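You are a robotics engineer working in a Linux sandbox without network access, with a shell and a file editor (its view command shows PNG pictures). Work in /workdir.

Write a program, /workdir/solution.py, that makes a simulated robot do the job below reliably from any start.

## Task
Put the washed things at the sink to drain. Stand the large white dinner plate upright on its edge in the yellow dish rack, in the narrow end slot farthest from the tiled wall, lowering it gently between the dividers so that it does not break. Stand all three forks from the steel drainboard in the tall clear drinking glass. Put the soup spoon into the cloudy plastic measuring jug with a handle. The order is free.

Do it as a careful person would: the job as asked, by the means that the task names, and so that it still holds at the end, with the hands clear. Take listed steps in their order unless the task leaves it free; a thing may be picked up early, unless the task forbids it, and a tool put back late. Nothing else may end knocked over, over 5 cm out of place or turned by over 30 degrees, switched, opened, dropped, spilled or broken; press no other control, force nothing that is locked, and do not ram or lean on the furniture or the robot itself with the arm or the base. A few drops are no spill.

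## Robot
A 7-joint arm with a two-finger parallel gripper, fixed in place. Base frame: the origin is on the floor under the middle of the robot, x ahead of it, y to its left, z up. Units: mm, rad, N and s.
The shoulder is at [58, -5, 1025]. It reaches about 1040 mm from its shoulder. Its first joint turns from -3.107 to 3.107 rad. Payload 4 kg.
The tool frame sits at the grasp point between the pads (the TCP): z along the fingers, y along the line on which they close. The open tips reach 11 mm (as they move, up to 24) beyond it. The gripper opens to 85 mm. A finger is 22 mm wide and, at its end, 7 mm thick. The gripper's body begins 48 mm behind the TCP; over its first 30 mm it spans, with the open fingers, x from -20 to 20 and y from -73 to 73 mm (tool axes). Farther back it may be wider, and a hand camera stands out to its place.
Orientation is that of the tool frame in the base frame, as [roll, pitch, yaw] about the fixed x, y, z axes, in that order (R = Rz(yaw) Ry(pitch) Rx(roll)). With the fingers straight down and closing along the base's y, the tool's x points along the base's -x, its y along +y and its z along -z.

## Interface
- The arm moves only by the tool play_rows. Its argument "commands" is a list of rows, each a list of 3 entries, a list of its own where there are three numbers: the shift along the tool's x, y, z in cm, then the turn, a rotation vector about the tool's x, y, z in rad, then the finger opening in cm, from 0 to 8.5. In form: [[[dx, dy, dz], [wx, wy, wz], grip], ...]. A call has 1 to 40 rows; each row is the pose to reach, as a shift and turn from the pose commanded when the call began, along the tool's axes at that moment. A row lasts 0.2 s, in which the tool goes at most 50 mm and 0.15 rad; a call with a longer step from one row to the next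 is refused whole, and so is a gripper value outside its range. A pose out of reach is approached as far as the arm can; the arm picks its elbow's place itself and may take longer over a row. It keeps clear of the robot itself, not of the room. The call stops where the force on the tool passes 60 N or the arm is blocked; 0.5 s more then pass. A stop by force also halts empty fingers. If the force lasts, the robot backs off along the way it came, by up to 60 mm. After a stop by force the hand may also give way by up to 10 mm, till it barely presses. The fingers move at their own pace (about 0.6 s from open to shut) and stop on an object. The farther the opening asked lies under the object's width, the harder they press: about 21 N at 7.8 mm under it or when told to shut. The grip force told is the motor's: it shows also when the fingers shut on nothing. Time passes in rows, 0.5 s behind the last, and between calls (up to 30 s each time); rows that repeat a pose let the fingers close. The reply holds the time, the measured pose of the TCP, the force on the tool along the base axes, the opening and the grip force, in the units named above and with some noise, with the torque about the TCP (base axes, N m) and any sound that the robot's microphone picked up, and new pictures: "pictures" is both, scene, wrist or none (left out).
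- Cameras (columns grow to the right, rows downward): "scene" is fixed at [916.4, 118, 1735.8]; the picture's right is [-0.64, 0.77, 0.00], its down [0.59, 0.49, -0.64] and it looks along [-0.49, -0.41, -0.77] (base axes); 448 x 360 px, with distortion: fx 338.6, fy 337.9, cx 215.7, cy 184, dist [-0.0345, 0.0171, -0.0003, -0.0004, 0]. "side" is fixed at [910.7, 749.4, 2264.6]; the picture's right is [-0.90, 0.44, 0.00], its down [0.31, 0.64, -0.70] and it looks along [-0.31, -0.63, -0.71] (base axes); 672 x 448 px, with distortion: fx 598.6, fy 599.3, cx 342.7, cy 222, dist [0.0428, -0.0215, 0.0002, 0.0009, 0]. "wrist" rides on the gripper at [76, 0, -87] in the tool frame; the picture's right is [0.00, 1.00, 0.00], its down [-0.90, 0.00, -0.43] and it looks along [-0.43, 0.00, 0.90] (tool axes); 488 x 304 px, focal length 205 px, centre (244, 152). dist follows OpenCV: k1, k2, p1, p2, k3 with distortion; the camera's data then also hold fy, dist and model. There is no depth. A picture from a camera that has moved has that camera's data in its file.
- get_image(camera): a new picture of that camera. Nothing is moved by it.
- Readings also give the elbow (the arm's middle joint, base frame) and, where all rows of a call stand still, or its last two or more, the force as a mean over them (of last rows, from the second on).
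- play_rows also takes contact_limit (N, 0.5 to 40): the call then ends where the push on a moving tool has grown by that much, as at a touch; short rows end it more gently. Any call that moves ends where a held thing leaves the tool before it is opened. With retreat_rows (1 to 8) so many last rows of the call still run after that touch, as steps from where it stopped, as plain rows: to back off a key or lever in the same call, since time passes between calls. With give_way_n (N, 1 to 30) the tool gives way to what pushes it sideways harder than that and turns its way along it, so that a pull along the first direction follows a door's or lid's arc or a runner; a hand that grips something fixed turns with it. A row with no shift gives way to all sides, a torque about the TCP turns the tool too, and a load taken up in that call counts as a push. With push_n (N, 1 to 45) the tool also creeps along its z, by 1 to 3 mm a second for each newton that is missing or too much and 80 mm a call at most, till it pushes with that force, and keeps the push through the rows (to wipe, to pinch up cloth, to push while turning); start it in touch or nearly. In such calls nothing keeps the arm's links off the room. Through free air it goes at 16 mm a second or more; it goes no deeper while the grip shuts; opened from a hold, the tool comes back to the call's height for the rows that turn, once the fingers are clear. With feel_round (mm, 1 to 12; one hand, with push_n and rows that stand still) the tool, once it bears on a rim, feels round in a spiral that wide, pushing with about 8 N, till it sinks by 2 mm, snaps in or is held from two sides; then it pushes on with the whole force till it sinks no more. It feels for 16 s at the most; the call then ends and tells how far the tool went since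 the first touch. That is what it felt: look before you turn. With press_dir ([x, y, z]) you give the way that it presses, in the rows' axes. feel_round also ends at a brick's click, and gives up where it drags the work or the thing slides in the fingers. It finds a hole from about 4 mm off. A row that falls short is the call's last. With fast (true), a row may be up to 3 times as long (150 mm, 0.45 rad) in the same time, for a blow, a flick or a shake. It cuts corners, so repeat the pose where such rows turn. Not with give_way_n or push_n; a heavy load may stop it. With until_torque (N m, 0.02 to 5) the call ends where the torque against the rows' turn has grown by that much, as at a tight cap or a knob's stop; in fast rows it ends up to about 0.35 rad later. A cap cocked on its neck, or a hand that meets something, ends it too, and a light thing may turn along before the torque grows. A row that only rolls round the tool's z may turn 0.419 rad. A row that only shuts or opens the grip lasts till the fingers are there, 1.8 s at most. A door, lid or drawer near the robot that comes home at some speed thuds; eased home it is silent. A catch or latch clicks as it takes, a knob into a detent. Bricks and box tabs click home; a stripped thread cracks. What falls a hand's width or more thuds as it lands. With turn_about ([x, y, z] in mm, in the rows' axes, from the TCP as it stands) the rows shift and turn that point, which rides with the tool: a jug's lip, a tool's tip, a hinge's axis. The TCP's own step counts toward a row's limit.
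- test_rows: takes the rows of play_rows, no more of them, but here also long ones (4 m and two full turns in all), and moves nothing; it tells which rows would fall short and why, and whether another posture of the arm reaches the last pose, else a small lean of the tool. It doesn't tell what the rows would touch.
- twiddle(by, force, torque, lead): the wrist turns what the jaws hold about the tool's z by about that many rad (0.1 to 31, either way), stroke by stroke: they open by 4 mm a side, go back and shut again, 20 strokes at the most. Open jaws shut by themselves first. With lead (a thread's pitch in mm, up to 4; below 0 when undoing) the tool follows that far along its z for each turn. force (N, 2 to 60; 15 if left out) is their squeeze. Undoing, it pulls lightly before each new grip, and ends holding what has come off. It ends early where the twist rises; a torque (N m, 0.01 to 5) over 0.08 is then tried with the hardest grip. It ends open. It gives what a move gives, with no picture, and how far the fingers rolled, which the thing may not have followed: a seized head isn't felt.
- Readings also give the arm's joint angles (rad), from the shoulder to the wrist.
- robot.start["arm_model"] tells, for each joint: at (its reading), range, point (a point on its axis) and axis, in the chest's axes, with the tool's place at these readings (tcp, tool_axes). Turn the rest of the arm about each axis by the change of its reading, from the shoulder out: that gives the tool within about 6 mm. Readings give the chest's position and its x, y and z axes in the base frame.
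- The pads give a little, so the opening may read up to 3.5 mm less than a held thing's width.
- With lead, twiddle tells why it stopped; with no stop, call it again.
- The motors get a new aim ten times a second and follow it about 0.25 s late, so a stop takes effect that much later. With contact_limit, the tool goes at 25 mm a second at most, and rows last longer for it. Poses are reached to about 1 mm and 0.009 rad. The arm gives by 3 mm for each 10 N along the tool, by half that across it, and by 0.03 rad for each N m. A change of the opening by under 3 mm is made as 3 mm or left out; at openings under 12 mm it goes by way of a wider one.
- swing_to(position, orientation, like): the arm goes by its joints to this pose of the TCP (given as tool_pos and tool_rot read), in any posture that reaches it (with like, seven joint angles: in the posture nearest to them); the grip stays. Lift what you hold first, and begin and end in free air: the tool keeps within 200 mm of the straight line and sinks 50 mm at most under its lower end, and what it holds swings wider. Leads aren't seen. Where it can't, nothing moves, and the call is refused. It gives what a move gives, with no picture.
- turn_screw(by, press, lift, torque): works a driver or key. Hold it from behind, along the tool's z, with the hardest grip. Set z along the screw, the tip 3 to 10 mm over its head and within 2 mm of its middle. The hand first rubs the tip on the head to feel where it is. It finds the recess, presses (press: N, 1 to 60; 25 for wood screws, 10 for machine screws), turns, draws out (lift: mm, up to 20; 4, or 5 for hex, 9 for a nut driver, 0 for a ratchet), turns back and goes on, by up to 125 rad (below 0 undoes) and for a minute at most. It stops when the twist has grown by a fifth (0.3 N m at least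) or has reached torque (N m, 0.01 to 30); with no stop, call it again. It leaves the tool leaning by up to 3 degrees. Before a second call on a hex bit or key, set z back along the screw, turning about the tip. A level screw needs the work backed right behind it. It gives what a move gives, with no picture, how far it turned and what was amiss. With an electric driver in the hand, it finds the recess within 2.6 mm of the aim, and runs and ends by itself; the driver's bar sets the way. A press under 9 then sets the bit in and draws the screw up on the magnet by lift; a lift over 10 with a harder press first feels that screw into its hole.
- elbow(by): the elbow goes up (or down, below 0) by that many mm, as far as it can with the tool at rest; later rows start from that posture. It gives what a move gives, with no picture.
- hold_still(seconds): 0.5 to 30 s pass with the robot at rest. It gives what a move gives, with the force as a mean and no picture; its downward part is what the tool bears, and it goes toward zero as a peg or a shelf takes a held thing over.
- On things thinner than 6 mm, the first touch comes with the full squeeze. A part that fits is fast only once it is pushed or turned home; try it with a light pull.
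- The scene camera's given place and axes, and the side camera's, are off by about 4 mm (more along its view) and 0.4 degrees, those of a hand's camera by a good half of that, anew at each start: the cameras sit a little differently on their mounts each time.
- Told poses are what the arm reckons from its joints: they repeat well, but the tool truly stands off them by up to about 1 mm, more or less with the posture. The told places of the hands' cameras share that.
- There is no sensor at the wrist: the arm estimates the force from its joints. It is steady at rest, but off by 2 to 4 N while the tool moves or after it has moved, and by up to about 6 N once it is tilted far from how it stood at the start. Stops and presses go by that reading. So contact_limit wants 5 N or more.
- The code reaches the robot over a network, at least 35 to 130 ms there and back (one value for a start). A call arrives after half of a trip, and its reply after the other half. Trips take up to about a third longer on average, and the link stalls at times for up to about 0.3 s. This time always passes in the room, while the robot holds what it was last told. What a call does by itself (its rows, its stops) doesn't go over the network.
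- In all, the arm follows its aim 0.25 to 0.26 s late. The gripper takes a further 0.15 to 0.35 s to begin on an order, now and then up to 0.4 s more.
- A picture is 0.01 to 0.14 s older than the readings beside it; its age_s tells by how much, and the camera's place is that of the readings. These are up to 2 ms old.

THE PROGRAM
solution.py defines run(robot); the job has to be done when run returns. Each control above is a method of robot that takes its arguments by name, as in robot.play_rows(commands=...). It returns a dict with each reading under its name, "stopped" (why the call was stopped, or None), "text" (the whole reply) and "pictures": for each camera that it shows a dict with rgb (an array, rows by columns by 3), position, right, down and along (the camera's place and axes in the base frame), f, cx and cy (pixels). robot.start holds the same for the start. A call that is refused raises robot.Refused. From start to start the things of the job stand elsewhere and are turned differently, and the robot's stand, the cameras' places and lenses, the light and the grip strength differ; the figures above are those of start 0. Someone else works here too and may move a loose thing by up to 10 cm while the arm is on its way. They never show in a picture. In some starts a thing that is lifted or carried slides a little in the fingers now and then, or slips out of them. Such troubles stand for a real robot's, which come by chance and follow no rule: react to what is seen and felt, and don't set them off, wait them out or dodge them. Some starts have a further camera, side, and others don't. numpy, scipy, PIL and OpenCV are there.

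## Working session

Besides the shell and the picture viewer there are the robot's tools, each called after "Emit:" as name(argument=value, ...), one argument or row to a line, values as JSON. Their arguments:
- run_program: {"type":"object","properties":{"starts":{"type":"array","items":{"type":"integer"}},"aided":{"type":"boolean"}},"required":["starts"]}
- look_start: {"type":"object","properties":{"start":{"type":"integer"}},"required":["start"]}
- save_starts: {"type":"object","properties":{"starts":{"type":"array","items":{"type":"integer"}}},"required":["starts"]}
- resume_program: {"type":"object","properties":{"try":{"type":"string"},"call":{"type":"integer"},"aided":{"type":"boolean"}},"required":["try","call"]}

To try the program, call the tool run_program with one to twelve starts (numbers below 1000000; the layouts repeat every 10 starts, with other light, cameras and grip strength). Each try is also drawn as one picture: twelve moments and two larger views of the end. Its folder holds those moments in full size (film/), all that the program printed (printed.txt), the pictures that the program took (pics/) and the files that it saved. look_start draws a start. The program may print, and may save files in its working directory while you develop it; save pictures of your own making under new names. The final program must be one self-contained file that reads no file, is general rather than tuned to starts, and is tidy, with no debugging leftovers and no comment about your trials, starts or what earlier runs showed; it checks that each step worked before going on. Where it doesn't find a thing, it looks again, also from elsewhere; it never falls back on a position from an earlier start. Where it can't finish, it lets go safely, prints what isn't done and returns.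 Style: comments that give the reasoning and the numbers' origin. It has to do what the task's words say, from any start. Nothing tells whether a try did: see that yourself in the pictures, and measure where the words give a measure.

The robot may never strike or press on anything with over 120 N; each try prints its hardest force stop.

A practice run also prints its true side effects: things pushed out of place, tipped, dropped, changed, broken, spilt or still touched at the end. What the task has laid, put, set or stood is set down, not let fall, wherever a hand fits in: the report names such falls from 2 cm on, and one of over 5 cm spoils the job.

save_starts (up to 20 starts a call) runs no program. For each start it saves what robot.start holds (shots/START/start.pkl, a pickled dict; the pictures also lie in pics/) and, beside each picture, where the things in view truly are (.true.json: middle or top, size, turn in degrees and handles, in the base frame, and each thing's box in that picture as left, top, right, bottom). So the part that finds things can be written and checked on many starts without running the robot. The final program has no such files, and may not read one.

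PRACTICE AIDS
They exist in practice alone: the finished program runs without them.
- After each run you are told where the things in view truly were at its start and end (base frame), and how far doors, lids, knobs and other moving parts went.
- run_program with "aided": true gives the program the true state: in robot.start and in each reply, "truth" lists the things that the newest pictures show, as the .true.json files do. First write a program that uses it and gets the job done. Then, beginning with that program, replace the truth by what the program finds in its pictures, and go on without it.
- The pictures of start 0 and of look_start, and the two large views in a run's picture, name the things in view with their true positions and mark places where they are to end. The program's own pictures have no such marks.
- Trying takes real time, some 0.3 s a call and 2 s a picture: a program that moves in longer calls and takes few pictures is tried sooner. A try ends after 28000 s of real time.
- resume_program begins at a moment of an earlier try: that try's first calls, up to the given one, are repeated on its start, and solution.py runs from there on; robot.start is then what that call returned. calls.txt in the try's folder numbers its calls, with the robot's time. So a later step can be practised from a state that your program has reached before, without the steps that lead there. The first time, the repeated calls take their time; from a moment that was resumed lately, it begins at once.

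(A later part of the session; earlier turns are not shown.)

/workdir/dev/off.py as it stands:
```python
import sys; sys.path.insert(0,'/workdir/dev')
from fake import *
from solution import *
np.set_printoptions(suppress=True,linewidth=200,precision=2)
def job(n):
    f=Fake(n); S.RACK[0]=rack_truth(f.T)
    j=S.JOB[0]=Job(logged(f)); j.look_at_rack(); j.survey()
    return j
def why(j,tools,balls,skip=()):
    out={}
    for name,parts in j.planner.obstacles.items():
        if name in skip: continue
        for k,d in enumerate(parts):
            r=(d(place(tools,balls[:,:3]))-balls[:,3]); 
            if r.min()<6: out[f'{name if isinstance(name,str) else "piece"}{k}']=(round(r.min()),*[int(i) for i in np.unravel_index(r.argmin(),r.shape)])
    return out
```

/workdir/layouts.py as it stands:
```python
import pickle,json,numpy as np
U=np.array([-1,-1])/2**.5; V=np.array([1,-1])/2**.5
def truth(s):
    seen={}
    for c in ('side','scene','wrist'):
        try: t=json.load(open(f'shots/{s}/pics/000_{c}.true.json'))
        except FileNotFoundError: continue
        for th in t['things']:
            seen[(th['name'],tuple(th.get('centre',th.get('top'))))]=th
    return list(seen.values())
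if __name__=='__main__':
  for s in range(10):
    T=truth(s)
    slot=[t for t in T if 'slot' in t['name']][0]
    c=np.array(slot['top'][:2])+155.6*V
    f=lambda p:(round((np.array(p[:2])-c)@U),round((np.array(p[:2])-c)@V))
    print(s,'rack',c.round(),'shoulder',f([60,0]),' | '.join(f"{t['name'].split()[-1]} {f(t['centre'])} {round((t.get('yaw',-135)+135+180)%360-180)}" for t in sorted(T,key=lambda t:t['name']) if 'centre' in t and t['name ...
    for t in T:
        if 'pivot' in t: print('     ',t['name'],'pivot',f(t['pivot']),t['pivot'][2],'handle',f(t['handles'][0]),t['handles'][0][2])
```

```bash
cd /workdir && cat src/40_view.py src/50_fit.py src/60_find.py
```

```text
# --------------------------------------------------------------------------
# Pictures
# --------------------------------------------------------------------------

CAMERA = pose((76, 0, -87), axes((-0.43, 0, 0.9), Y))       # the hand camera in the tool's frame


def blur(image, sigma):
    return cv2.GaussianBlur(image, (0, 0), sigma)


def sample(image, pixels):
    """An image's values between its pixels; zero outside it."""
    flat = np.asarray(pixels, np.float32).reshape(-1, 2)
    rows = np.zeros((len(flat) // 1024 + 1, 1024, 2), np.float32)
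    rows.reshape(-1, 2)[:len(flat)] = flat
    values = cv2.remap(image, rows, None, cv2.INTER_LINEAR).reshape((-1,) + image.shape[2:])
    return values[:len(flat)].reshape(pixels.shape[:-1] + image.shape[2:])


def edge_field(rgb):
    """For each pixel, how clear an edge it lies on and which way that runs.

    Steel and glass show now brighter and now darker than their ground, so the field
    holds the gradient with its angle doubled: a step either way and a thin line all
    count alike. It is scaled by the gradients nearby and by the grain, so that a faint
    edge on a smooth ground counts nearly as much as a strong one."""
    image = blur(np.sqrt(rgb + 4), 0.6)
    across, down = (cv2.Scharr(image, -1, *order) for order in ((1, 0), (0, 1)))
    parts = np.stack([across ** 2 - down ** 2, 2 * across * down, across ** 2 + down ** 2], -1).sum(2)
    parts = blur(parts, 0.7)
    grain = np.percentile(parts[..., 2], 25)
    return 1.4 * parts[..., :2] / (parts[..., 2] + blur(parts[..., 2], 3) + 2 * grain + 1e-3)[..., None]


SLANTS = 16


def line_field(rgb):
    """For each of SLANTS directions and each pixel, how clear a faint line or step runs there.

    The glass's outline is often weaker than the grain. Filters drawn out along the line
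    (4 pixels by 0.65) bring it out; a strong edge counts no more than a faint, sure one."""
    image = np.sqrt(rgb + 4).mean(2)
    y, x = np.mgrid[-12:13, -12:13]
    energies = []
    for cos, sin, _ in level(np.arange(SLANTS) * math.pi / SLANTS):
        along, across = (x * cos + y * sin) / 4, (y * cos - x * sin) / 0.65
        bell = np.exp(-(along ** 2 + across ** 2) / 2)
        kernels = across * bell, (across ** 2 - np.average(across ** 2, weights=bell)) * bell
        energies.append(sum(cv2.filter2D(image, -1, kernel / np.linalg.norm(kernel)) ** 2 for kernel in kernels))
    field = np.array(energies)
    field /= field + 4 * np.median(field[:, ::3, ::3]) + 1e-6
    return 1.5 * (field - blur(field.mean(0), 4))


class View:
    """A picture with its camera's pose. For the hand camera, gap is the fingers' opening
    and mount the shift, in the tool's frame, from its told to its true place."""

    def __init__(self, picture, gap=None, mount=np.zeros(3)):
        self.picture, self.gap = picture, gap
        self.rgb = picture["rgb"].astype(np.float32)
        self.focal = np.array([picture["f"], picture.get("fy", picture["f"])])
        # Pixel k spans k to k + 1 in the told model, so its middle is half a pixel on.
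        self.centre = np.array([picture["cx"], picture["cy"]]) - 0.5
        self.dist = picture.get("dist")
        self.camera = pose(picture["position"], axes(picture["along"], picture["right"]))
        self.tool = self.camera @ inverse(CAMERA)
        self.camera = shifted(self.camera, self.tool[:3, :3] @ mount)
        self.edges, self.lines = edge_field(self.rgb), line_field(self.rgb)
        self.clear = np.zeros(self.rgb.shape[:2], np.float32)       # 1 where nothing known hides the view
        self.clear[2:-2, 2:-2] = 1
        if gap is not None:
            self.clear[-10:] = 0        # the palm
            for part, side in itertools.product(np.split(hand_balls(gap)[:FINGER_BALLS], [PAD_BALLS]), (-1, 1)):
                self.hide(carried(self.tool, part[side * part[:, 1] > 0]))

    def within(self, frame):
        """The same view with its poses given in another frame."""
        view = copy.copy(self)
        view.camera, view.tool = inverse(frame) @ self.camera, inverse(frame) @ self.tool
        view.clear = self.clear.copy()
        return view

    def without(self, *things):
        """The same view with all ruled out that these things (each as spheres) cover."""
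        view = self.within(np.eye(4))
        for balls in things:
            view.hide(balls)
        return view

    @property
    def eye(self):
        return self.camera[:3, 3]

    @property
    def yellow(self):
        """The rack's colour has next to no blue in it, in any light."""
        red, green, blue = np.moveaxis(blur(self.rgb, 0.7), -1, 0)
        return (np.minimum(red, green) > 1.8 * blue + 10).astype(np.float32)

    def point(self, pixels, height):
        """Where pixels' rays meet a level plane."""
        rays = np.insert((pixels - self.centre) / self.focal, 2, 1, -1) @ self.camera[:3, :3].T
        return self.eye + rays * (height - self.eye[2]) / rays[..., 2:]

    def pixels(self, points):
        own = (points - self.eye) @ self.camera[:3, :3]
        flat = own[..., :2] / np.maximum(own[..., 2:], 1e-3)
        if self.dist is not None:
            square = np.minimum((flat ** 2).sum(-1, keepdims=True), 2)
            flat = flat * (1 + square * (self.dist[0] + square * self.dist[1]))
        return np.clip(flat * self.focal + self.centre, -1e4, 1e4)

    def hide(self, balls):
        """Rule out the hull of these spheres."""
        around = level(np.arange(12) * math.pi / 6)
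        rings = [ball[:3] + ball[3] * around @ axes(ball[:3] - self.eye, self.camera[:3, 0]).T
                 for ball in balls if (ball[:3] - self.eye) @ self.camera[:3, 2] > 2 * ball[3]]
        if rings:
            cv2.fillConvexPoly(self.clear, cv2.convexHull(np.round(self.pixels(np.vstack(rings))).astype(np.int32)), 0)

    def evidence(self, points, tangents, faint=False):
        """For points of an outline: how well an edge runs along it there, from -1 to 1
        (0 where it is hidden), and whether it is in view."""
        pixels = self.pixels(points)
        dx, dy = np.moveaxis(self.pixels(points + tangents) - pixels, -1, 0)
        clear = sample(self.clear, pixels)
        if faint:
            height, width = self.clear.shape
            pixels[..., 1] += np.round(np.arctan2(dy, dx) * SLANTS / math.pi) % SLANTS * height
            return sample(self.lines.reshape(-1, width), pixels) * clear, clear
        edges = sample(self.edges, pixels)
        match = (edges[..., 0] * (dy ** 2 - dx ** 2) - edges[..., 1] * 2 * dx * dy) / (dx ** 2 + dy ** 2 + 1e-9)
        return match * clear, clear


# --------------------------------------------------------------------------
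# Outlines, and fitting them to pictures
# --------------------------------------------------------------------------

def strokes(lines, step):
    """Points along polylines and the direction at each, as an array (2, points, 3). Even a
    short piece gets three points, since it is such ends that fix a long thing's place."""
    found = []
    for line in lines:
        line = np.asarray(line, float)
        for first, last in zip(line, line[1:]):
            count = max(3, round(np.linalg.norm(last - first) / step))
            found += [(first + (k + 0.5) / count * (last - first), unit(last - first)) for k in range(count)]
    return np.swapaxes(found, 0, 1)


def circle(radius, z, count):
    out = level(np.arange(count) * 2 * math.pi / count)
    return np.array([radius * out + z * Z, np.cross(Z, out)])


def cutlery_outline(kind):
    side = kind.stations
    lines = [np.vstack([side[::-1] * (1, -1, 1), side])]
    if "fork" in kind.name:     # the inner tines, and the roots of the three slots
        lines += [[(x, y, profile(kind, x)[1]) for x in (52, 72, 97)] for y in (-3.4, 3.4)]
        lines += [[(50, y + side, profile(kind, 50)[1]) for side in (-2, 2)] for y in (-6.8, 0, 6.8)]
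    else:
        lines += [[side[-1], side[-1] * (1, -1, 1)]]
    return strokes(lines, 7)


RIM_POINTS = 180


def rack_outline():
    """The upper edges of the walls (RIM_POINTS) and of the hoops."""
    square = np.array([(1, 1), (-1, 1), (-1, -1), (1, -1), (1, 1)])
    lines = [np.column_stack([half * square, np.full(5, RACK_TOP)]) for half in (RACK_HALF, RACK_HALF - RACK_WALL)]
    lines += [[(side * x, y + face, HOOP_TOP) for x in HOOP_X]
              for side in (-1, 1) for y in HOOP_Y for face in (-HOOP_THICK / 2, HOOP_THICK / 2)]
    return strokes(lines, 20)


def rigid(outline):
    """A shape is a function that gives the outline at some poses as seen from an eye."""
    return lambda wheres, eye: (place(wheres, outline[0]), outline[1] @ np.swapaxes(wheres[..., :3, :3], -1, -2))


def vessel_shape(vessel):
    """What shows best of a clear vessel: the near sides of its rim and its foot, and the
    two lines at which its wall turns away from the eye."""
    arcs = [(vessel.mouth - 1, vessel.height - 0.7, np.linspace(-2.2, 2.2, 24)),
            (vessel.foot, 3, np.linspace(-1.6, 1.6, 10))]
    share = np.linspace(0.06, 0.92, 14)[:, None]

    def shape(wheres, eye):
        foot = wheres[..., None, :3, 3]
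        off = eye - foot
        facing = np.arctan2(off[..., 1], off[..., 0])
        points, tangents = [], []
        for radius, z, angles in arcs:
            points.append(foot + radius * level(facing + angles) + z * Z)
            tangents.append(level(facing + angles + math.pi / 2))
        wide = vessel.foot + (vessel.mouth - vessel.foot) * off[..., 2] / vessel.height
        half = np.arccos(np.minimum(wide / np.hypot(off[..., 0], off[..., 1]), 1))
        for out in (level(facing - half), level(facing + half)):
            rise = (vessel.mouth - 0.5 - vessel.foot) * out + vessel.height * Z
            points.append(foot + vessel.foot * out + share * rise)
            tangents.append(np.broadcast_to(unit(rise), points[-1].shape))
        return np.concatenate(points, -2), np.concatenate(tangents, -2), vessel is GLASS
    return shape


def handle_shape(wheres, eye):
    """Both sides of the jug's round handle."""
    points, tangents = rigid(strokes([JUG_HANDLE], 8))(wheres, eye)
    out = 6 * unit(np.cross(tangents, points - eye))
    return np.concatenate([points + out, points - out], -2), np.concatenate([tangents, tangents], -2)


def plate_shape(wheres, eye):
    """The outline of the bead in which the plate's rim ends."""
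    points, tangents = rigid(circle(PLATE_RADIUS - 2, -4.7, 72))(wheres, eye)
    out = unit(np.cross(tangents, points - eye))
    out *= np.sign((out * (points - points.mean(-2, keepdims=True))).sum(-1, keepdims=True))
    return points + 1.7 * out, tangents


SHAPES = {"glass": vessel_shape(GLASS), "jug": vessel_shape(JUG),
          "plate": plate_shape, "rack": rigid(rack_outline()),
          **{kind.name: rigid(cutlery_outline(kind)) for kind in CUTLERY}}


def support(views, shape, wheres):
    """How much of a shape's outline the views show as edges, at each of some poses: about
    0.7 for a plain thing and 0 by chance. What is hardly in view can score only little."""
    total, seen = 0, 0
    for view in views:
        match, clear = view.evidence(*shape(wheres, view.eye))
        total, seen = total + match.mean(-1), seen + clear.mean(-1)
    return total / (seen + 0.25)


def nudges(steps, count):
    """Small moves on a grid: steps holds one for each of x, y, z and the turns about them."""
    ticks = [np.linspace(-1, 1, count) * (count // 2) * step if step else [0] for step in steps]
    grid = np.array(list(itertools.product(*ticks)), float)
    return pose(grid[:, :3], Rot.from_rotvec(grid[:, 3:]).as_matrix())


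def climb(score, where, steps, count=3):
    """The best pose near where, and its score: first from a grid of count steps along each
    of the pose's own axes, then by ever smaller steps."""
    for share in (1, 0.6, 0.6, 0.35, 0.35, 0.2, 0.1):
        tries = where @ nudges(share * np.array(steps), count)
        scores = score(tries)
        where, count = tries[np.argmax(scores)], 3
    return where, scores.max()


def fit(views, thing, steps, count=3):
    """A thing at its best fitting pose nearby, and the support for that."""
    where, score = climb(lambda wheres: support(views, SHAPES[thing.kind.name], wheres), thing.where, steps, count)
    return Thing(thing.kind, where), score


# --------------------------------------------------------------------------
# Finding things
# --------------------------------------------------------------------------

def find_mount(views):
    """How far the hand camera sits off its told place, from where the open fingers show.

    Along its view that can be 8 mm, too much for the rim of a plate. What the camera is
    turned by, about 0.2 degrees, goes into this shift and leaves 1 mm at the board."""
    lines = [[(x, side * y, z) for x, y, z in line] for side in (-1, 1) for line in (
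        [(-10.7, 42.5, -25), (-10.7, 42.5, 7)], [(-8, 42.5, 11.1), (8, 42.5, 11.1)],
        [(10.5, 44.2, 7), (10.5, 44.2, -25.5), (10.5, 49.4, -25.5), (10.5, 49.4, 7)])]
    fingers = rigid(strokes(lines, 2.5))
    view = views[0].within(views[0].tool)
    view.edges = np.mean([other.edges for other in views], 0)     # only the hand stays put
    view.clear[:] = 1
    turn = pose(turn=CAMERA[:3, :3])
    found, score = climb(lambda wheres: support([view], fingers, wheres @ inverse(turn)),
                         turn, (0.7, 0.7, 1.5, 0, 0, 0), 21)
    return -found[:3, 3] if score > 0.4 else np.zeros(3)


def rack_score(views, wheres):
    """The edges of walls and hoops fix the rack's place. Hoops and floor repeat, so the
    colour decides among look-alikes: all of the rim in view has to be yellow."""
    rim = SHAPES["rack"](wheres, None)[0][..., :RIM_POINTS:4, :]
    stray = [sample(view.clear * (1 - ndimage.grey_dilation(view.yellow, 3)), view.pixels(rim)) for view in views]
    return support(views, SHAPES["rack"], wheres) - 0.3 * np.mean(stray, (0, -1))


def find_rack(view):
    """The rack's pose in the base frame, to about a centimetre, and its score."""
    count, blobs, stats, _ = cv2.connectedComponentsWithStats(ndimage.grey_closing(view.yellow, 15).astype(np.uint8))
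    found = [(None, 0)]
    for k in 1 + np.nonzero(stats[1:, cv2.CC_STAT_AREA] > 3000)[0]:
        points = view.point(np.argwhere(blobs == k)[::5, ::-1], COUNTER + RACK_TOP / 2)
        # Nearly all edges of the crate run along its sides.
        headings = np.radians(np.arange(0, 180, 1.0))
        votes = np.array([(np.maximum(view.evidence(points, level(a))[0], 0) ** 6).sum() for a in headings])
        heading = headings[np.argmax(votes[:90] + votes[90:])]
        # The crate is square. The robot stands before the drainboard, which tells the sides apart.
        starts = pose(np.median(points, 0) - RACK_TOP / 2 * Z, turns(Z, heading + np.arange(4) * math.pi / 2))
        start = starts[np.argmax(inverse(starts)[:, :3, 3] @ (1, -2, 0))]
        rack = climb(lambda wheres: rack_score([view], wheres), start, (4, 4, 0, 0, 0, 0), 91)[0]
        found.append(climb(lambda wheres: rack_score([view], wheres), rack, (3, 3, 0, 0, 0, 0.008), 11))
    return max(found, key=lambda rack: rack[1])


def first_rack(robot):
    """The rack's rough pose in the base frame. It scores 0.3 and more, a wrong fit under 0.2."""
    pictures = robot.start["pictures"]
    for _ in range(4):
        for camera in sorted(pictures):     # the fixed cameras, which show it whole, come first
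            rack, score = find_rack(View(pictures[camera]))
            if score > 0.24:
                return rack
        # The hand starts in free air, fingers down. Higher up it sees more and hides less.
        robot.play_rows(commands=[[[0, 0, -k], [0, 0, 0.12 * k], 8.5] for k in range(1, 5)], contact_limit=10)
        pictures = {camera: robot.get_image(camera=camera)["pictures"][camera] for camera in pictures}
    raise Trouble("the dish rack is not to be seen")


def refit_rack(views, rack):
    """The rack's pose near a known one, and its score. It may have been moved by 10 cm."""
    def score(wheres):
        return rack_score(views, wheres)

    near = climb(score, rack, (3, 3, 0, 0, 0, 0.008), 17)
    if near[1] > 0.3:
        return near
    far = climb(score, climb(score, rack, (4, 4, 0, 0, 0, 0), 55)[0], (3, 3, 0, 0, 0, 0.012), 15)
    return max(near, far, key=lambda found: found[1])


def grid(xs, ys, step, z=0):
    x, y = np.meshgrid(np.arange(*xs, step), np.arange(*ys, step))
    return np.stack([x, y, np.full(x.shape, z)], -1).astype(float)


def peaks(scores, apart, count):
    """The indices of the highest local maxima."""
    found = np.argwhere(scores == ndimage.maximum_filter(scores, apart))
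    return [tuple(index) for index in found[np.argsort(-scores[tuple(found.T)])[:count]]]


def find_vessel(views, vessel):
    """A vessel at its likeliest place on the board, and its score."""
    spots = grid((BOARD_X[0] + vessel.foot, BOARD_X[1] - vessel.foot), (BOARD_Y[0], BOARD_Y[1] - vessel.foot), 4)
    scores = support(views, SHAPES[vessel.name], pose(spots))
    return max((refit_vessel(views, Thing(vessel, pose(spots[index]))) for index in peaks(scores, 9, 3)),
               key=lambda found: found[1])


def refit_vessel(views, thing):
    """A vessel's pose within a few mm of where it is thought to be, and its score."""
    thing, score = fit(views, thing, (1.5, 1.5, 0, 0, 0, 0), 5)
    if thing.kind is JUG:
        turned = thing.where @ nudges((0, 0, 0, 0, 0, math.pi / 60), 121)
        thing = Thing(JUG, turned[np.argmax(support(views, handle_shape, turned))])
    return thing, score


def find_pieces(views):
    """The cutlery that lies on the board.

    The views' edges are pooled on a plan of the board and searched for handles at all
    headings. Each find is then tried as a whole fork and spoon, either way up."""
    plan = grid(BOARD_X, (BOARD_Y[0] - 20, BOARD_Y[1]), 2, 7)
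    seen = 0.5 + sum(view.evidence(plan, X)[1] for view in views)
    pooled = [(sum(view.evidence(plan, way)[0] for view in views) / seen).astype(np.float32)
              for way in (X, unit(X + Y))]
    points, tangents = strokes([[(-52, side * 9.3, 0), (45, side * 3.5, 0)] for side in (-1, 1)]
                               + [[(-52, -9.3, 0), (-58, 0, 0), (-52, 9.3, 0)]], 2)
    headings = np.radians(np.arange(0, 360, 4))
    scores = np.zeros((len(headings),) + seen.shape, np.float32)
    for score, heading in zip(scores, headings):
        x, y = (30 + np.round(points @ turns(Z, heading).T / 2).astype(int)).T[:2]
        doubled = 2 * (heading + np.arctan2(tangents[:, 1], tangents[:, 0]))
        for field, weights in zip(pooled, (np.cos(doubled), np.sin(doubled))):
            kernel = np.zeros((61, 61), np.float32)
            np.add.at(kernel, (y, x), weights)
            score += cv2.filter2D(field, -1, kernel, borderType=cv2.BORDER_CONSTANT)
    fits = []
    for k, row, column in peaks(scores, (15, 9, 9), 20):
        where = pose(plan[row, column] * (1, 1, 0), turns(Z, headings[k])) @ pose(40 * X)
        fits += [fit(views, Thing(kind, where), (4, 1.5, 0, 0, 0, 0.02), 7) for kind in CUTLERY]
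    # A real piece scores 0.54 and more, anything else under 0.44. A fork passes as well for a
    # spoon, whose outline is plainer, while a spoon beats a fork's outline by 0.3.
    pieces = []
    for piece, score in sorted(fits, key=lambda found: 0.13 * (found[0].kind.vessel is JUG) - found[1]):
        spine = place(piece.where, np.linspace(-90, 90, 10)[:, None] * X)
        if score > 0.48 and all((rod(*place(other.where, [-95 * X, 95 * X]), 12)(spine) < 0).mean() < 0.35
                                for other in pieces):
            pieces.append(piece)
    return pieces


def find_plate(views):
    """The plate as it lies on the rack or on the board, and its score."""
    spots = np.array([grid((-150, 350), (-180, 180), 5, z)
                      for z in (PLATE_DEPTH, HOOP_TOP + PLATE_DEPTH, RACK_TOP + PLATE_DEPTH)])
    scores = np.array([support(views, plate_shape, pose(layer)) for layer in spots])
    fits = [fit(views, Thing(PLATE, pose(spots[index])), (4, 4, 4, 0.04, 0.04, 0), 7)
            for index in peaks(scores, (3, 9, 9), 4)]
    return max(fits, key=lambda found: found[1])


def refit_held(view, thing):
    """A held thing's seat in the tool's frame, and its score.

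    Between the pads it can slide and turn in their plane. A picture tells a turn from a
    slide toward the camera but poorly, so each slide costs a little: 3 mm a twentieth of
    a good score. That leaves a fork's tip uncertain by 2 mm. The plate is seen nearly
    edge on, which shows only how it is tilted; that is also what matters in the slot."""
    view = view.within(view.tool)
    if thing.kind is PLATE:
        pads, searches = pose(12 * Z, thing.where[:3, :3]), [((0, 0, 0.8, 0.012, 0.012, 0), 13)]
    else:
        pads, searches = pose(12 * Z), [((1.2, 0, 1.2, 0, 0.02, 0), 17), ((0.8, 0.6, 0.8, 0.012, 0.008, 0.012), 5)]
    own = inverse(pads) @ thing.where

    def score(wheres):
        slide = ((wheres[..., :3, 3] - 12 * Z) ** 2).sum(-1)
        return support([view], SHAPES[thing.kind.name], wheres @ own) - 0.003 * slide

    for steps, count in searches:
        pads, best = climb(score, pads, steps, count)
    return Thing(thing.kind, pads @ own), best
```

```bash
cd /workdir && cat dev/mc.py dev/allfake.sh; cat dev/fake.py | head -150
```

```text
"""random layouts on the kinematic stand-in; uses /tmp/mc/solution.py"""
import sys,os,io,contextlib,signal
sys.path.insert(0,'/tmp/mc'); import solution as S
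sys.path.insert(0,'/workdir/dev'); from fake import *
from solution import *
def layout(seed):
    os.chdir('/workdir'); r=np.random.default_rng(seed); f=Fake(int(r.integers(10))); rack=rack_truth(f.T); used=[]; text=[]; sh=place(inverse(rack),[(58,0,0)])[0]
    for name in ('glass','jug','fork','spoon'):
        for t in [t for t in f.T if name in t['name'] and 'centre' in t]:
            while True:
                lo,hi={'glass':((280,-215),(420,60)),'jug':((285,-20),(570,260))}.get(name,((330,-225),(640,200)))
                c=np.append(r.uniform(lo,hi),0); yaw=r.uniform(-math.pi,math.pi); d=level(yaw)
                pts={'glass':[(c,32)],'jug':[(c+27*d,46),(c-45*d,20)]}.get(name) or [(c+s*d,14) for s in np.linspace(-86,86,9)]
                if np.hypot(*(c-sh)[:2])<820 and all(235<p[0]-a and p[0]+a<680 and -245<p[1]-a and p[1]+a<310 and all(np.linalg.norm(p-o)>a+b+(24 if b>15 or a>15 else 15) for o,b in used) for p,a in pts): break
            used+=pts; z=t['centre'][2]; t['centre']=place(rack,[c])[0].tolist(); t['centre'][2]=z; t['yaw']=math.degrees(yaw)-135
            text.append(f'{name} {c[:2].round()} {math.degrees(yaw):.0f}')
    return f,'; '.join(text)
if __name__=='__main__':
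  def alarm(*a): raise TimeoutError
  signal.signal(signal.SIGALRM,alarm); keep=dict(vars(S)); km=dict(vars(Job))
  for seed in range(int(sys.argv[1]),int(sys.argv[2])):
    pid=os.fork()
    if pid: os.waitpid(pid,0); continue
    f,text=layout(seed); os.makedirs(f'/tmp/mc/{seed}',exist_ok=True); os.chdir(f'/tmp/mc/{seed}'); out=io.StringIO(); signal.alarm(300)
    with contextlib.redirect_stdout(out): S.run(f)
    os.remove('shots.pkl'); L=open('log.txt').read(); o=out.getvalue()
    print(seed,'OK' if 'All done' in o else 'FAIL','rakes',L.count('] RAKE'),'lay',L.count('LAY_DOWN'),'troubles',o.count('Trouble'),o.splitlines()[-1].split()[-1],'' if 'All done' in o else text+' '+str({l[:70] for l in o.splitlines() if 'RAKED' not in l}),flush=True)
    os._exit(0)
export OMP_NUM_THREADS=1 OPENBLAS_NUM_THREADS=1
for s in "$@"; do echo $s; done | xargs -P2 -I{} sh -c 'python /workdir/dev/fake.py {} > /tmp/fake{}.txt 2>&1'
for s in "$@"; do echo "== $s: $(grep -hE '\] (TAKE |RAKE|LAY|SURVEY)|azimuth' /tmp/f$s/log.txt | sed -E 's/^\[[^]]*\] //; s/ cost.*//; s/ gap.*//; s/TAKE //; s/ +/ /g' | tr '\n' ';' | cut -c1-600)"; grep -v RAKED /tmp/fake$s.txt | sort | uniq -c | cut -c1-200|tail -8; done
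"""A kinematic stand-in for the robot, to catch plain errors offline."""
import sys,pickle,copy,numpy as np,math
sys.path.insert(0,'/workdir')
import solution as S
from layouts import truth
from scipy.spatial.transform import Rotation as Rot
class Fake:
    class Refused(Exception): pass
    def __init__(s,n):
        s.start=pickle.load(open(f'/workdir/shots/{n}/start.pkl','rb')); s.T=copy.deepcopy(truth(n)); s.start['truth']=s.T
        s.chain=S.Chain(s.start,np.eye(4)); s.q=np.array(s.start['joint angles']); s.tool=S.pose(s.start['tool_pos'],Rot.from_euler('xyz',s.start['tool_rot']).as_matrix())
        s.gap=85; s.t=0; s.held=None; s.F=0
    def reply(s,stop=None):
        if s.held:
            t,rel=s.held; w=s.tool@rel; t['centre']=w[:3,3].tolist(); t['yaw']=math.degrees(math.atan2(w[1,0],w[0,0]))
        return {'time':s.t,'tool_pos':s.tool[:3,3].tolist(),'tool_rot':Rot.from_matrix(s.tool[:3,:3]).as_euler('xyz').tolist(),'joint angles':s.q.tolist(),'finger_gap':s.gap,'contact_force':[0,0,s.F],'stopped':stop,'text':'','grip_force':0}
    def play_rows(s,commands,**o):
        first=s.tool; stop=None
        for d,w,g in commands:
            s.tool=first@S.pose(np.array(d)*10,Rot.from_rotvec(w).as_matrix()); s.t+=.2
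            low=S.place(s.tool,[(a*11,b*(s.gap/2+7),S.finger_tip(s.gap)) for a in(1,-1) for b in (1,-1)])[:,2].min()
            if low<850 and 'contact_limit' in o: stop='touch'; break
        q,sp=s.chain.solve(s.tool,s.q[2],np.sign(s.q[5])); assert sp>0,(q,sp); s.q=q
        if g==0 and not s.held and (s.tool[2,3]>1010 or s.gap==0):
            s.gap=0
            d=s.tool[:3,3]-first[:3,3]
            if s.tool[2,3]<890 and first[2,3]<890 and np.hypot(*d[:2])>30:
                t=min((t for t in s.T if 'fork' in t['name'] or 'spoon' in t['name']),key=lambda t:np.linalg.norm(t['centre']-first[:3,3])); t['centre']=(t['centre']+d*(1,1,0)*(1-8/np.linalg.norm(d))).tolist(); print('RAKED',d.round())
        elif g==0 and not s.held:
            t=min((t for t in s.T if any(k in t['name'] for k in('fork','spoon','plate'))),key=lambda t:np.linalg.norm(t['centre']-s.tool[:3,3]) if 'plate' not in t['name'] else abs(np.linalg.norm(t['centre']-s.tool[:3,3])-114)*3+30)
            rel=S.inverse(s.tool)@S.pose(t['centre'],S.turns(S.Z,math.radians(t['yaw']))); s.held=(t,rel)
            s.gap=5 if 'plate' in t['name'] else 2*S.profile(S.FORK,S.inverse(rel)[0,3])[0]
        elif g>0:
            if s.held and s.held[0]['centre'][2]<875: s.held[0]['centre'][2]=857
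            s.held=None; s.gap=g*10
        s.F=5 if s.held and 'plate' in s.held[0]['name'] and s.tool[2,3]<1095 else 0
        return s.reply(stop)
    def hold_still(s,seconds): return s.reply()
    def swing_to(s,position,orientation,like):
        s.t+=np.abs(s.q-like).max()/.33; s.q=np.array(like); s.tool=S.pose(position,Rot.from_euler('xyz',orientation).as_matrix()); return s.reply()
    def get_image(s,camera):
        p=dict(s.start['pictures']['wrist']); c=s.tool@S.CAMERA; p.update(position=c[:3,3],right=c[:3,0],down=c[:3,1],along=c[:3,2])
        return {'pictures':{camera:p},'truth':copy.deepcopy(s.T)}
if __name__=='__main__':
    import os; os.chdir('/workdir'); f=Fake(int(sys.argv[1])); os.makedirs(f'/tmp/f{sys.argv[1]}',exist_ok=True); os.chdir(f'/tmp/f{sys.argv[1]}'); S.run(f); os.remove('shots.pkl')
```

```bash
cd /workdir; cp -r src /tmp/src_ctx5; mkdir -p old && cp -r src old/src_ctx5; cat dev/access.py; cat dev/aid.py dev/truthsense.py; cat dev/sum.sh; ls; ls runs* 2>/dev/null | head
```

```text
"""how can each piece of random layouts be got at, alone with the vessels?"""
import sys; sys.path.insert(0,'/workdir/dev')
from mc import *
from off import why
import time
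def setup(seed):
    f,text=layout(seed); S.RACK[0]=rack_truth(f.T); j=S.JOB[0]=Job(f)
    class V: picture={'truth':f.T}
    j.plate=find_plate([V])[0].where; j.vessels={v:find_vessel([V],v)[0].where for v in (GLASS,JUG)}
    return j,find_pieces([V])
def access(j,p,stowed,rake=True):
    j.pieces=[p]; j.stowed=dict(zip((GLASS,JUG),stowed)); j.mark()
    if j.picks(p,shifting_grips(p.kind)): return 'S'
    if not rake: return '-'
    r=j.raking_picks(p)
    return '-' if not r else 'R' if min(x.cost for x in r)<7.9 else 'r'
if __name__=='__main__':
  for seed in range(int(sys.argv[1]),int(sys.argv[2])):
    j,P=setup(seed)
    for k,p in enumerate(P):
        a=access(j,p,(1,1),False)
        if a!='S':
            t=time.process_time(); b=access(j,p,(0,0))
            print(seed,k,b,p.kind.name,p.where[:2,3].round(),round(math.degrees(math.atan2(p.where[1,0],p.where[0,0]))),'jug',j.vessels[JUG][:2,3].round(),'glass',j.vessels[GLASS][:2,3].round(),'sh',j.planner.chain.points[1][:2].round(),f'{time.process_time()-t:.0f}s',flush=True)

# ======== development logging (not part of the final program)
import pickle,sys,time,traceback
def rack_truth(T):
    slot=[t for t in T if 'slot' in t['name']][0]
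    R=turns(Z,math.radians(slot['yaw'])); c=np.array(slot['top'],float)+155.6*R[:,1]; c[2]=850
    return pose(c,R)
SHOTS=[]; RACK=[None]; JOB=[None]; SEEN={}; LOG=[]; NOW={}; LAST={}
def log(t,loud=False):
    t=f'[{LAST.get("calls",0)} t{LAST.get("time",0):.0f}] {t}'; LOG.append(t)
    if loud: print(t)
def truths(T,rack,name):
    out=[]
    for t in T or ():
        if name in t['name'] and 'centre' in t:
            c=place(inverse(rack),[t['centre']])[0]; yaw=math.radians(t.get('yaw',0))-math.atan2(rack[1,0],rack[0,0])
            out.append((c,yaw,t))
    return out
def versus(thing,where=None):
    """believed minus true middle, from the newest pictures that show it"""
    job=JOB[0]; where=thing.where if where is None else where; n=thing.kind.name.split()[-1]
    mid=place(where,[{'plate':(0,0,-14),'glass':(0,0,75),'jug':(27.5,0,65)}.get(n,(0,0,7.4))])[0]
    best=None
    for p in SHOTS[-1:-12:-1]:
        for c,yaw,t in truths(p['truth'],job.arm.to_base,n):
            if best is None or np.linalg.norm(mid-c)<np.linalg.norm(best[0])-20: best=(mid-c,yaw,t)
    if best is None: return f'{n} {mid.round()}'
    d=(math.degrees(math.atan2(where[1,0],where[0,0])-best[1])+180)%360-180
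    return f'{thing.kind.name} {mid.round()} err {best[0].round(1)}'+(f' {d:.1f}deg' if n in('fork','spoon') and mid[2]<20 else f' tilt {best[2]["tilt"]}')
def logged(robot):
    class L:
        start=robot.start; Refused=robot.Refused; last=robot.start; calls=0
        def __getattr__(s,k):
            f=getattr(robot,k)
            def g(**kw):
                L.calls+=1; LAST['calls']=L.calls
                fr=sys._getframe(1); names=[]
                while fr is not None:
                    if 'self' in fr.f_locals and isinstance(fr.f_locals['self'],Job) and fr.f_code.co_name not in ('work','move','carry','persist','clear_board','__init__','wrapped','<listcomp>'): names.append(f'{fr.f_code.co_name}')
                    fr=fr.f_back
                tag='/'.join(names[::-1])
                try: r=f(**kw)
                except robot.Refused as e:
                    log(f'{tag} REFUSED {str(e)[:40]} {np.round(L.last["joint angles"],2)} {np.round(kw.get("like",0),2)}'); raise
                job=JOB[0]
                if k=='get_image':
                    p=dict(r['pictures'][kw['camera']])
                    p.update(truth=r.get('truth'),cam=kw['camera'],gap=L.last['finger_gap'],call=L.calls,tool_pos=L.last['tool_pos'],tool_rot=L.last['tool_rot'],tag=tag)
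                    if job: p.update(to_base=job.arm.to_base,held=job.held and (job.held.kind.name,job.held.where),stowed={v.name:n for v,n in job.stowed.items()},mount=job.arm.mount,
                                     vessels={v.name:w for v,w in job.vessels.items()},pieces=[(x.kind.name,x.where) for x in job.pieces],plate=job.plate)
                    SHOTS.append(p); r['pictures'][kw['camera']]['truth']=r.get('truth')
                    if job and r.get('truth'):
                        tool=inverse(RACK[0])@job.arm.to_base@job.arm.tool
                        for n in ('fork','spoon','glass','jug','plate','rack'):
                            for c,yaw,t in truths(r['truth'],RACK[0],n):
                                if job.held and n in job.held.kind.name and np.linalg.norm(c-place(tool@job.held.where,[(0,0,0)])[0])<30: continue
                                if not any(np.linalg.norm(c-o)<(2.5 if c[2]<90 or n=='plate' else 15) for o in SEEN.get(n,[])):
                                    SEEN.setdefault(n,[]).append(c); log(f'     TRUE {n} {c.round()} yaw {round((math.degrees(yaw)+180)%360-180)} tilt {t["tilt"]} z {np.array(t["foot_top_z"])-850}')
                elif 'tool_pos' in r:
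                    L.last=r; LAST['time']=r['time']
                    if r['stopped'] and 'feel_board' not in tag: log(f'{tag} STOP {r["stopped"][:50]} F {r["contact_force"]} z {r["tool_pos"][2]-850:.1f} gap {r["finger_gap"]}')
                    if 'sound' in r['text'] or 'heard' in r['text']: log(f'{tag} SOUND {[l for l in r["text"].split(chr(10)) if "sound" in l or "heard" in l]}',True)
                return r
            return g
    return L()
def instrument():
    G=globals()
    def scored(name):
        f=G[name]
        def w(*a,**k):
            r=f(*a,**k); caller=sys._getframe(1).f_code.co_name
            if caller in('check_place','stow','take_plate','rack_plate','locate','look_at_rack','check_seat'):
                th=r[0]
                if name=='refit_rack': log(f'  {caller} rack {r[1]:.2f} '+(f'err {(inverse(RACK[0])@JOB[0].arm.to_base@th)[:2,3].round(1)} ' if RACK[0] is not None else '')+f'shift {th[:2,3].round(1)} mount {JOB[0].arm.mount.round(1)}')
                else: log(f'  {caller} {name if caller=="locate" else ""} {r[1]:.2f} '+versus(th,JOB[0].arm.tool@th.where if name=='refit_held' else None)+(f' slid {np.linalg.norm(place(th.where,[95*X])-place(a[1].where,[95*X])):.0f} gap {JOB[0].arm.gap:.1f}' if name=='refit_held' else ''))
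            return r
        G[name]=w
    for n in ('fit','refit_held','refit_vessel','find_vessel','find_plate','refit_rack'): scored(n)
    fp=G['find_pieces']
    def pieces(views):
        r=fp(views)
        for p in r: log(f'  piece {support(views,SHAPES[p.kind.name],p.where) if views[0].edges is not None else 0:.2f} '+versus(p))
        return r
    G['find_pieces']=pieces
    def method(name):
        f=getattr(Job,name)
        def wrapped(job,*a):
            extra=''
            if name in('take','rake'):
                t=a[0].grip.tool; w=a[0].piece.where
                extra=f' {a[0].piece.kind.name} {w[:2,3].round()} {math.degrees(math.atan2(w[1,0],w[0,0])):.0f}deg at x {place(t,[24*Z])[0,0]:.0f} lean {math.degrees(math.acos(-t[2,2])):.0f} cost {a[0].cost:.1f}'
            log(name.upper()+extra)
            try: return f(job,*a)
            except Trouble as e: log(f'!! {name}: {e}'); raise
            finally:
                if name=='take_plate' and job.held: log(f'  azimuth {math.degrees(math.atan2(-job.way[2,1,2],-job.way[2,0,2]))%360:.0f} gap {job.arm.gap}')
                if name=='take': log(f'  board {job.board:.1f} gap {job.arm.gap:.1f}')
        setattr(Job,name,wrapped)
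    for n in ('survey','take','rake','lay_down','stow','take_plate','lower_plate'): method(n)
def run(robot):
    np.set_printoptions(suppress=True,linewidth=200)
    instrument(); robot=logged(robot)
    if robot.start.get('truth'): RACK[0]=rack_truth(robot.start['truth'])
    t0=time.process_time()
    try:
        JOB[0]=Job(robot); JOB[0].work()
    except Exception: log(traceback.format_exc(),True)
    finally:
        log(f'END pictures {len(SHOTS)} cpu {time.process_time()-t0:.0f}',True)
        pickle.dump(SHOTS,open('shots.pkl','wb')); open('log.txt','w').write('\n'.join(LOG)+'\n')

# ---- truth stubs for the kinematic stand-in
STUB=True
line_field=lambda rgb:None
edge_field=lambda rgb:np.zeros(rgb.shape[:2]+(2,),'f4')
def first_rack(robot): return rack_truth(robot.start['truth'])
def _T(view,name): return truths(view.picture['truth'],RACK[0],name)
def find_mount(views): return np.zeros(3)
def refit_rack(views,rack): return rack,1
def find_vessel(views,vessel):
    for c,yaw,t in _T(views[-1],vessel.name): return Thing(vessel,pose(c*(1,1,0)+(27.5*level(yaw) if vessel is JUG else 0),turns(Z,yaw+math.pi))),1
def refit_vessel(views,thing): return find_vessel(views,thing.kind)
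def find_pieces(views):
    return [Thing(kind,pose(c*(1,1,0),turns(Z,yaw))) for kind in (FORK,SPOON) for c,yaw,t in _T(views[-1],kind.name) if -5<c[2]<20]
def find_plate(views):
    for c,yaw,t in _T(views[-1],'plate'):
        R=turns(Y,-math.radians(t['tilt'])); return Thing(PLATE,pose(c+14*R[:,2],R)),1
def fit(views,thing,steps,count=3): return thing,1
def refit_held(view,thing): return thing,1
# compact summary of logged runs
cd /workdir
for d in runs/$1*; do echo "== $d $(tail -1 $d/log.txt)"; grep -E "!!|STOP|REFUS|SOUND|RAKE|rack_plate|Error" $d/log.txt | cut -c1-${2:-130}; done
build.sh
dev
layouts.py
mont.py
old
pics
runs
shots
solution.py
src
start0
t.py
t2.py
viz
002_start0
003_start1
004_start0
005_start0
006_start5
007_start5
008_start20
008_start21
008_start22
008_start23
```

```bash
cd /workdir && for d in runs/01[134]*; do echo "== $d"; grep -E "\] (TAKE |RAKE)|check_place" $d/log.txt | sed -E 's/^\[[^]]*\] //' | awk '/TAKE|RAKE/{printf "\n%s", $0; next} {printf " | %s", $2}' | grep -v "x -5[0-9] lean \(42\|49\|35\)" ; echo; done | grep -v '^$' | cut -c1-150
```

```text
== runs/011_start40
TAKE fork [ 465. -131.] -177deg at x -3 lean 0 cost 0.5
TAKE fork [549.  29.] -85deg at x -3 lean 0 cost 0.8
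TAKE fork [604. -67.] -87deg at x -80 lean 0 cost 2.9
RAKE fork [604. -65.] -88deg at x 3 lean 12 cost 2.3
TAKE fork [534. -67.] -87deg at x -3 lean 0 cost 0.8
== runs/011_start45
TAKE fork [478.   3.] 0deg at x -56 lean 28 cost 2.7
TAKE fork [478. -62.] 0deg at x -3 lean 0 cost 0.7
TAKE fork [477. -63.] -0deg at x -3 lean 0 cost 0.9
RAKE fork [ 634. -139.] -71deg at x 3 lean 28 cost 3.5
TAKE fork [ 565. -169.] -40deg at x -56 lean 28 cost 4.5
== runs/011_start49
TAKE fork [ 512. -130.] 9deg at x -56 lean 28 cost 2.7
RAKE fork [376. 131.] 144deg at x 3 lean 12 cost 2.3
TAKE fork [416. 187.] 150deg at x 17 lean 36 cost 3.0
TAKE fork [417. 186.] 150deg at x 17 lean 36 cost 3.1
TAKE fork [416. 187.] 149deg at x 17 lean 36 cost 3.5
TAKE fork [417. 187.] 149deg at x 17 lean 36 cost 3.4
TAKE fork [417. 186.] 149deg at x 17 lean 36 cost 3.5
TAKE fork [416. 186.] 150deg at x 17 lean 36 cost 3.0
TAKE fork [416. 186.] 150deg at x 17 lean 36 cost 2.7
== runs/013_start51
TAKE spoon [ 428. -157.] 15deg at x -3 lean 0 cost 0.4 | 0.81 | 0.79
TAKE fork [368.  19.] -39deg at x -3 lean 0 cost 0.3 | 0.66 | 0.64
TAKE fork [508. 117.] -83deg at x -5 lean 18 cost 1.0 | 0.66 | 0.60
TAKE fork [605. -53.] 100deg at x -5 lean 18 cost 2.7 | 0.59 | 0.55
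== runs/013_start52
TAKE spoon [ 476. -191.] 0deg at x -3 lean 0 cost 0.3 | 0.81 | 0.79
TAKE fork [467. -99.] 177deg at x -3 lean 0 cost 0.5 | 0.06
TAKE fork [492. -48.] 172deg at x -3 lean 0 cost 0.5 | 0.65 | 0.64
RAKE fork [613. -93.] 87deg at x 3 lean 12 cost 0.5 | 0.45 | 0.46
TAKE fork [507. -86.] 81deg at x -56 lean 28 cost 4.8 | 0.68 | 0.65
TAKE fork [ 494. -158.] 70deg at x -3 lean 0 cost 0.6 | 0.62 | 0.58
== runs/013_start53
TAKE spoon [ 482. -216.] 8deg at x -3 lean 0 cost 0.3 | 0.78 | 0.76
TAKE fork [ 389. -130.] 1deg at x -5 lean 18 cost 0.8 | 0.65 | 0.61
TAKE fork [479. -64.] 0deg at x -3 lean 0 cost 0.5 | 0.65 | 0.63
TAKE fork [546. 151.] -80deg at x -5 lean 18 cost 1.2 | 0.60 | 0.56
== runs/013_start54
TAKE fork [515. -92.] 17deg at x -3 lean 0 cost 0.3 | 0.70 | 0.68
TAKE fork [509. -95.] 17deg at x -3 lean 0 cost 0.2 | 0.69 | 0.66
TAKE fork [415.  21.] -103deg at x -3 lean 0 cost 0.7 | 0.69 | 0.63
TAKE fork [423.  93.] 20deg at x -56 lean 28 cost 4.5 | 0.67 | 0.66
== runs/013_start59
TAKE fork [ 513. -130.] 9deg at x -56 lean 28 cost 2.7 | 0.05
TAKE fork [ 427. -172.] 8deg at x -3 lean 0 cost 0.5 | 0.65 | 0.64
TAKE fork [ 414. -175.] 7deg at x -3 lean 0 cost 0.6 | 0.69 | 0.68
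RAKE fork [378. 131.] 144deg at x 3 lean 12 cost 2.2 | 0.46 | 0.44
TAKE fork [418. 184.] 147deg at x 17 lean 36 cost 2.6 | 0.62 | 0.58
RAKE fork [619. 180.] 100deg at x 5 lean 28 cost 4.6 | 0.56 | 0.51
RAKE fork [536. 182.] 117deg at x 3 lean 42 cost 2.7 | 0.55 | 0.52
RAKE fork [477. 157.] 94deg at x 5 lean 12 cost 3.0 | 0.57 | 0.51
TAKE fork [545. 163.] 98deg at x -1 lean 18 cost 1.1 | 0.59 | 0.66
TAKE upturned fork [554. 114.] 104deg at x -1 lean 18 cost 2.4 | 0.55 | 0.52
== runs/014_start65
TAKE fork [479. -64.] -0deg at x -3 lean 0 cost 0.4 | 0.63 | 0.63
TAKE fork [480.   0.] -0deg at x -56 lean 28 cost 2.6 | 0.65 | 0.66
TAKE fork [454. -63.] -1deg at x -32 lean 18 cost 1.6 | 0.62 | 0.61
RAKE fork [ 636. -141.] -71deg at x 3 lean 28 cost 7.4 | 0.61 | 0.53
== runs/014_start66
TAKE fork [ 469. -129.] 0deg at x -3 lean 0 cost 0.5 | 0.67 | 0.65
TAKE spoon [ 466. -194.] 0deg at x -3 lean 0 cost 0.3 | 0.74 | 0.70
TAKE fork [536.  93.] 8deg at x -3 lean 0 cost 0.7 | 0.65 | 0.64
== runs/014_start67
TAKE spoon [ 472. -191.] 0deg at x -56 lean 28 cost 2.5 | 0.80 | 0.78
TAKE fork [334.  16.] -149deg at x -30 lean 0 cost 0.9 | 0.64 | 0.63
TAKE fork [ 475. -126.] 0deg at x 12 lean 0 cost 0.9 | 0.62 | 0.61
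== runs/014_start68
TAKE fork [341. -21.] 178deg at x -56 lean 28 cost 3.6 | 0.10
TAKE fork [432. -80.] -171deg at x -3 lean 0 cost 0.4 | 0.67 | 0.66
TAKE spoon [ 476. -191.] -0deg at x -3 lean 0 cost 0.3 | 0.80 | 0.77
TAKE fork [427.  -7.] 178deg at x -3 lean 0 cost 0.4 | 0.64 | 0.66
TAKE fork [583. 147.] -142deg at x -5 lean 18 cost 1.2 | 0.66 | 0.63
== runs/014_start69
TAKE fork [ 510. -130.] 9deg at x -56 lean 28 cost 2.7 | 0.69 | 0.68
RAKE fork [373. 130.] 144deg at x 3 lean 12 cost 2.3 | 0.68 | 0.68
RAKE fork [616. 179.] 100deg at x 3 lean 42 cost 4.4 | 0.52 | 0.44
TAKE fork [508. 163.] 90deg at x 14 lean 18 cost 1.5 | 0.63 | 0.60
TAKE fork [ 484. -190.] -18deg at x -3 lean 0 cost 0.2 | 0.67 | 0.64
RAKE fork [411. 186.] 153deg at x 3 lean 28 cost 2.8 | 0.60 | 0.57
TAKE fork [397. 156.] 152deg at x -28 lean 18 cost 1.6 | 0.69 | 0.68
```

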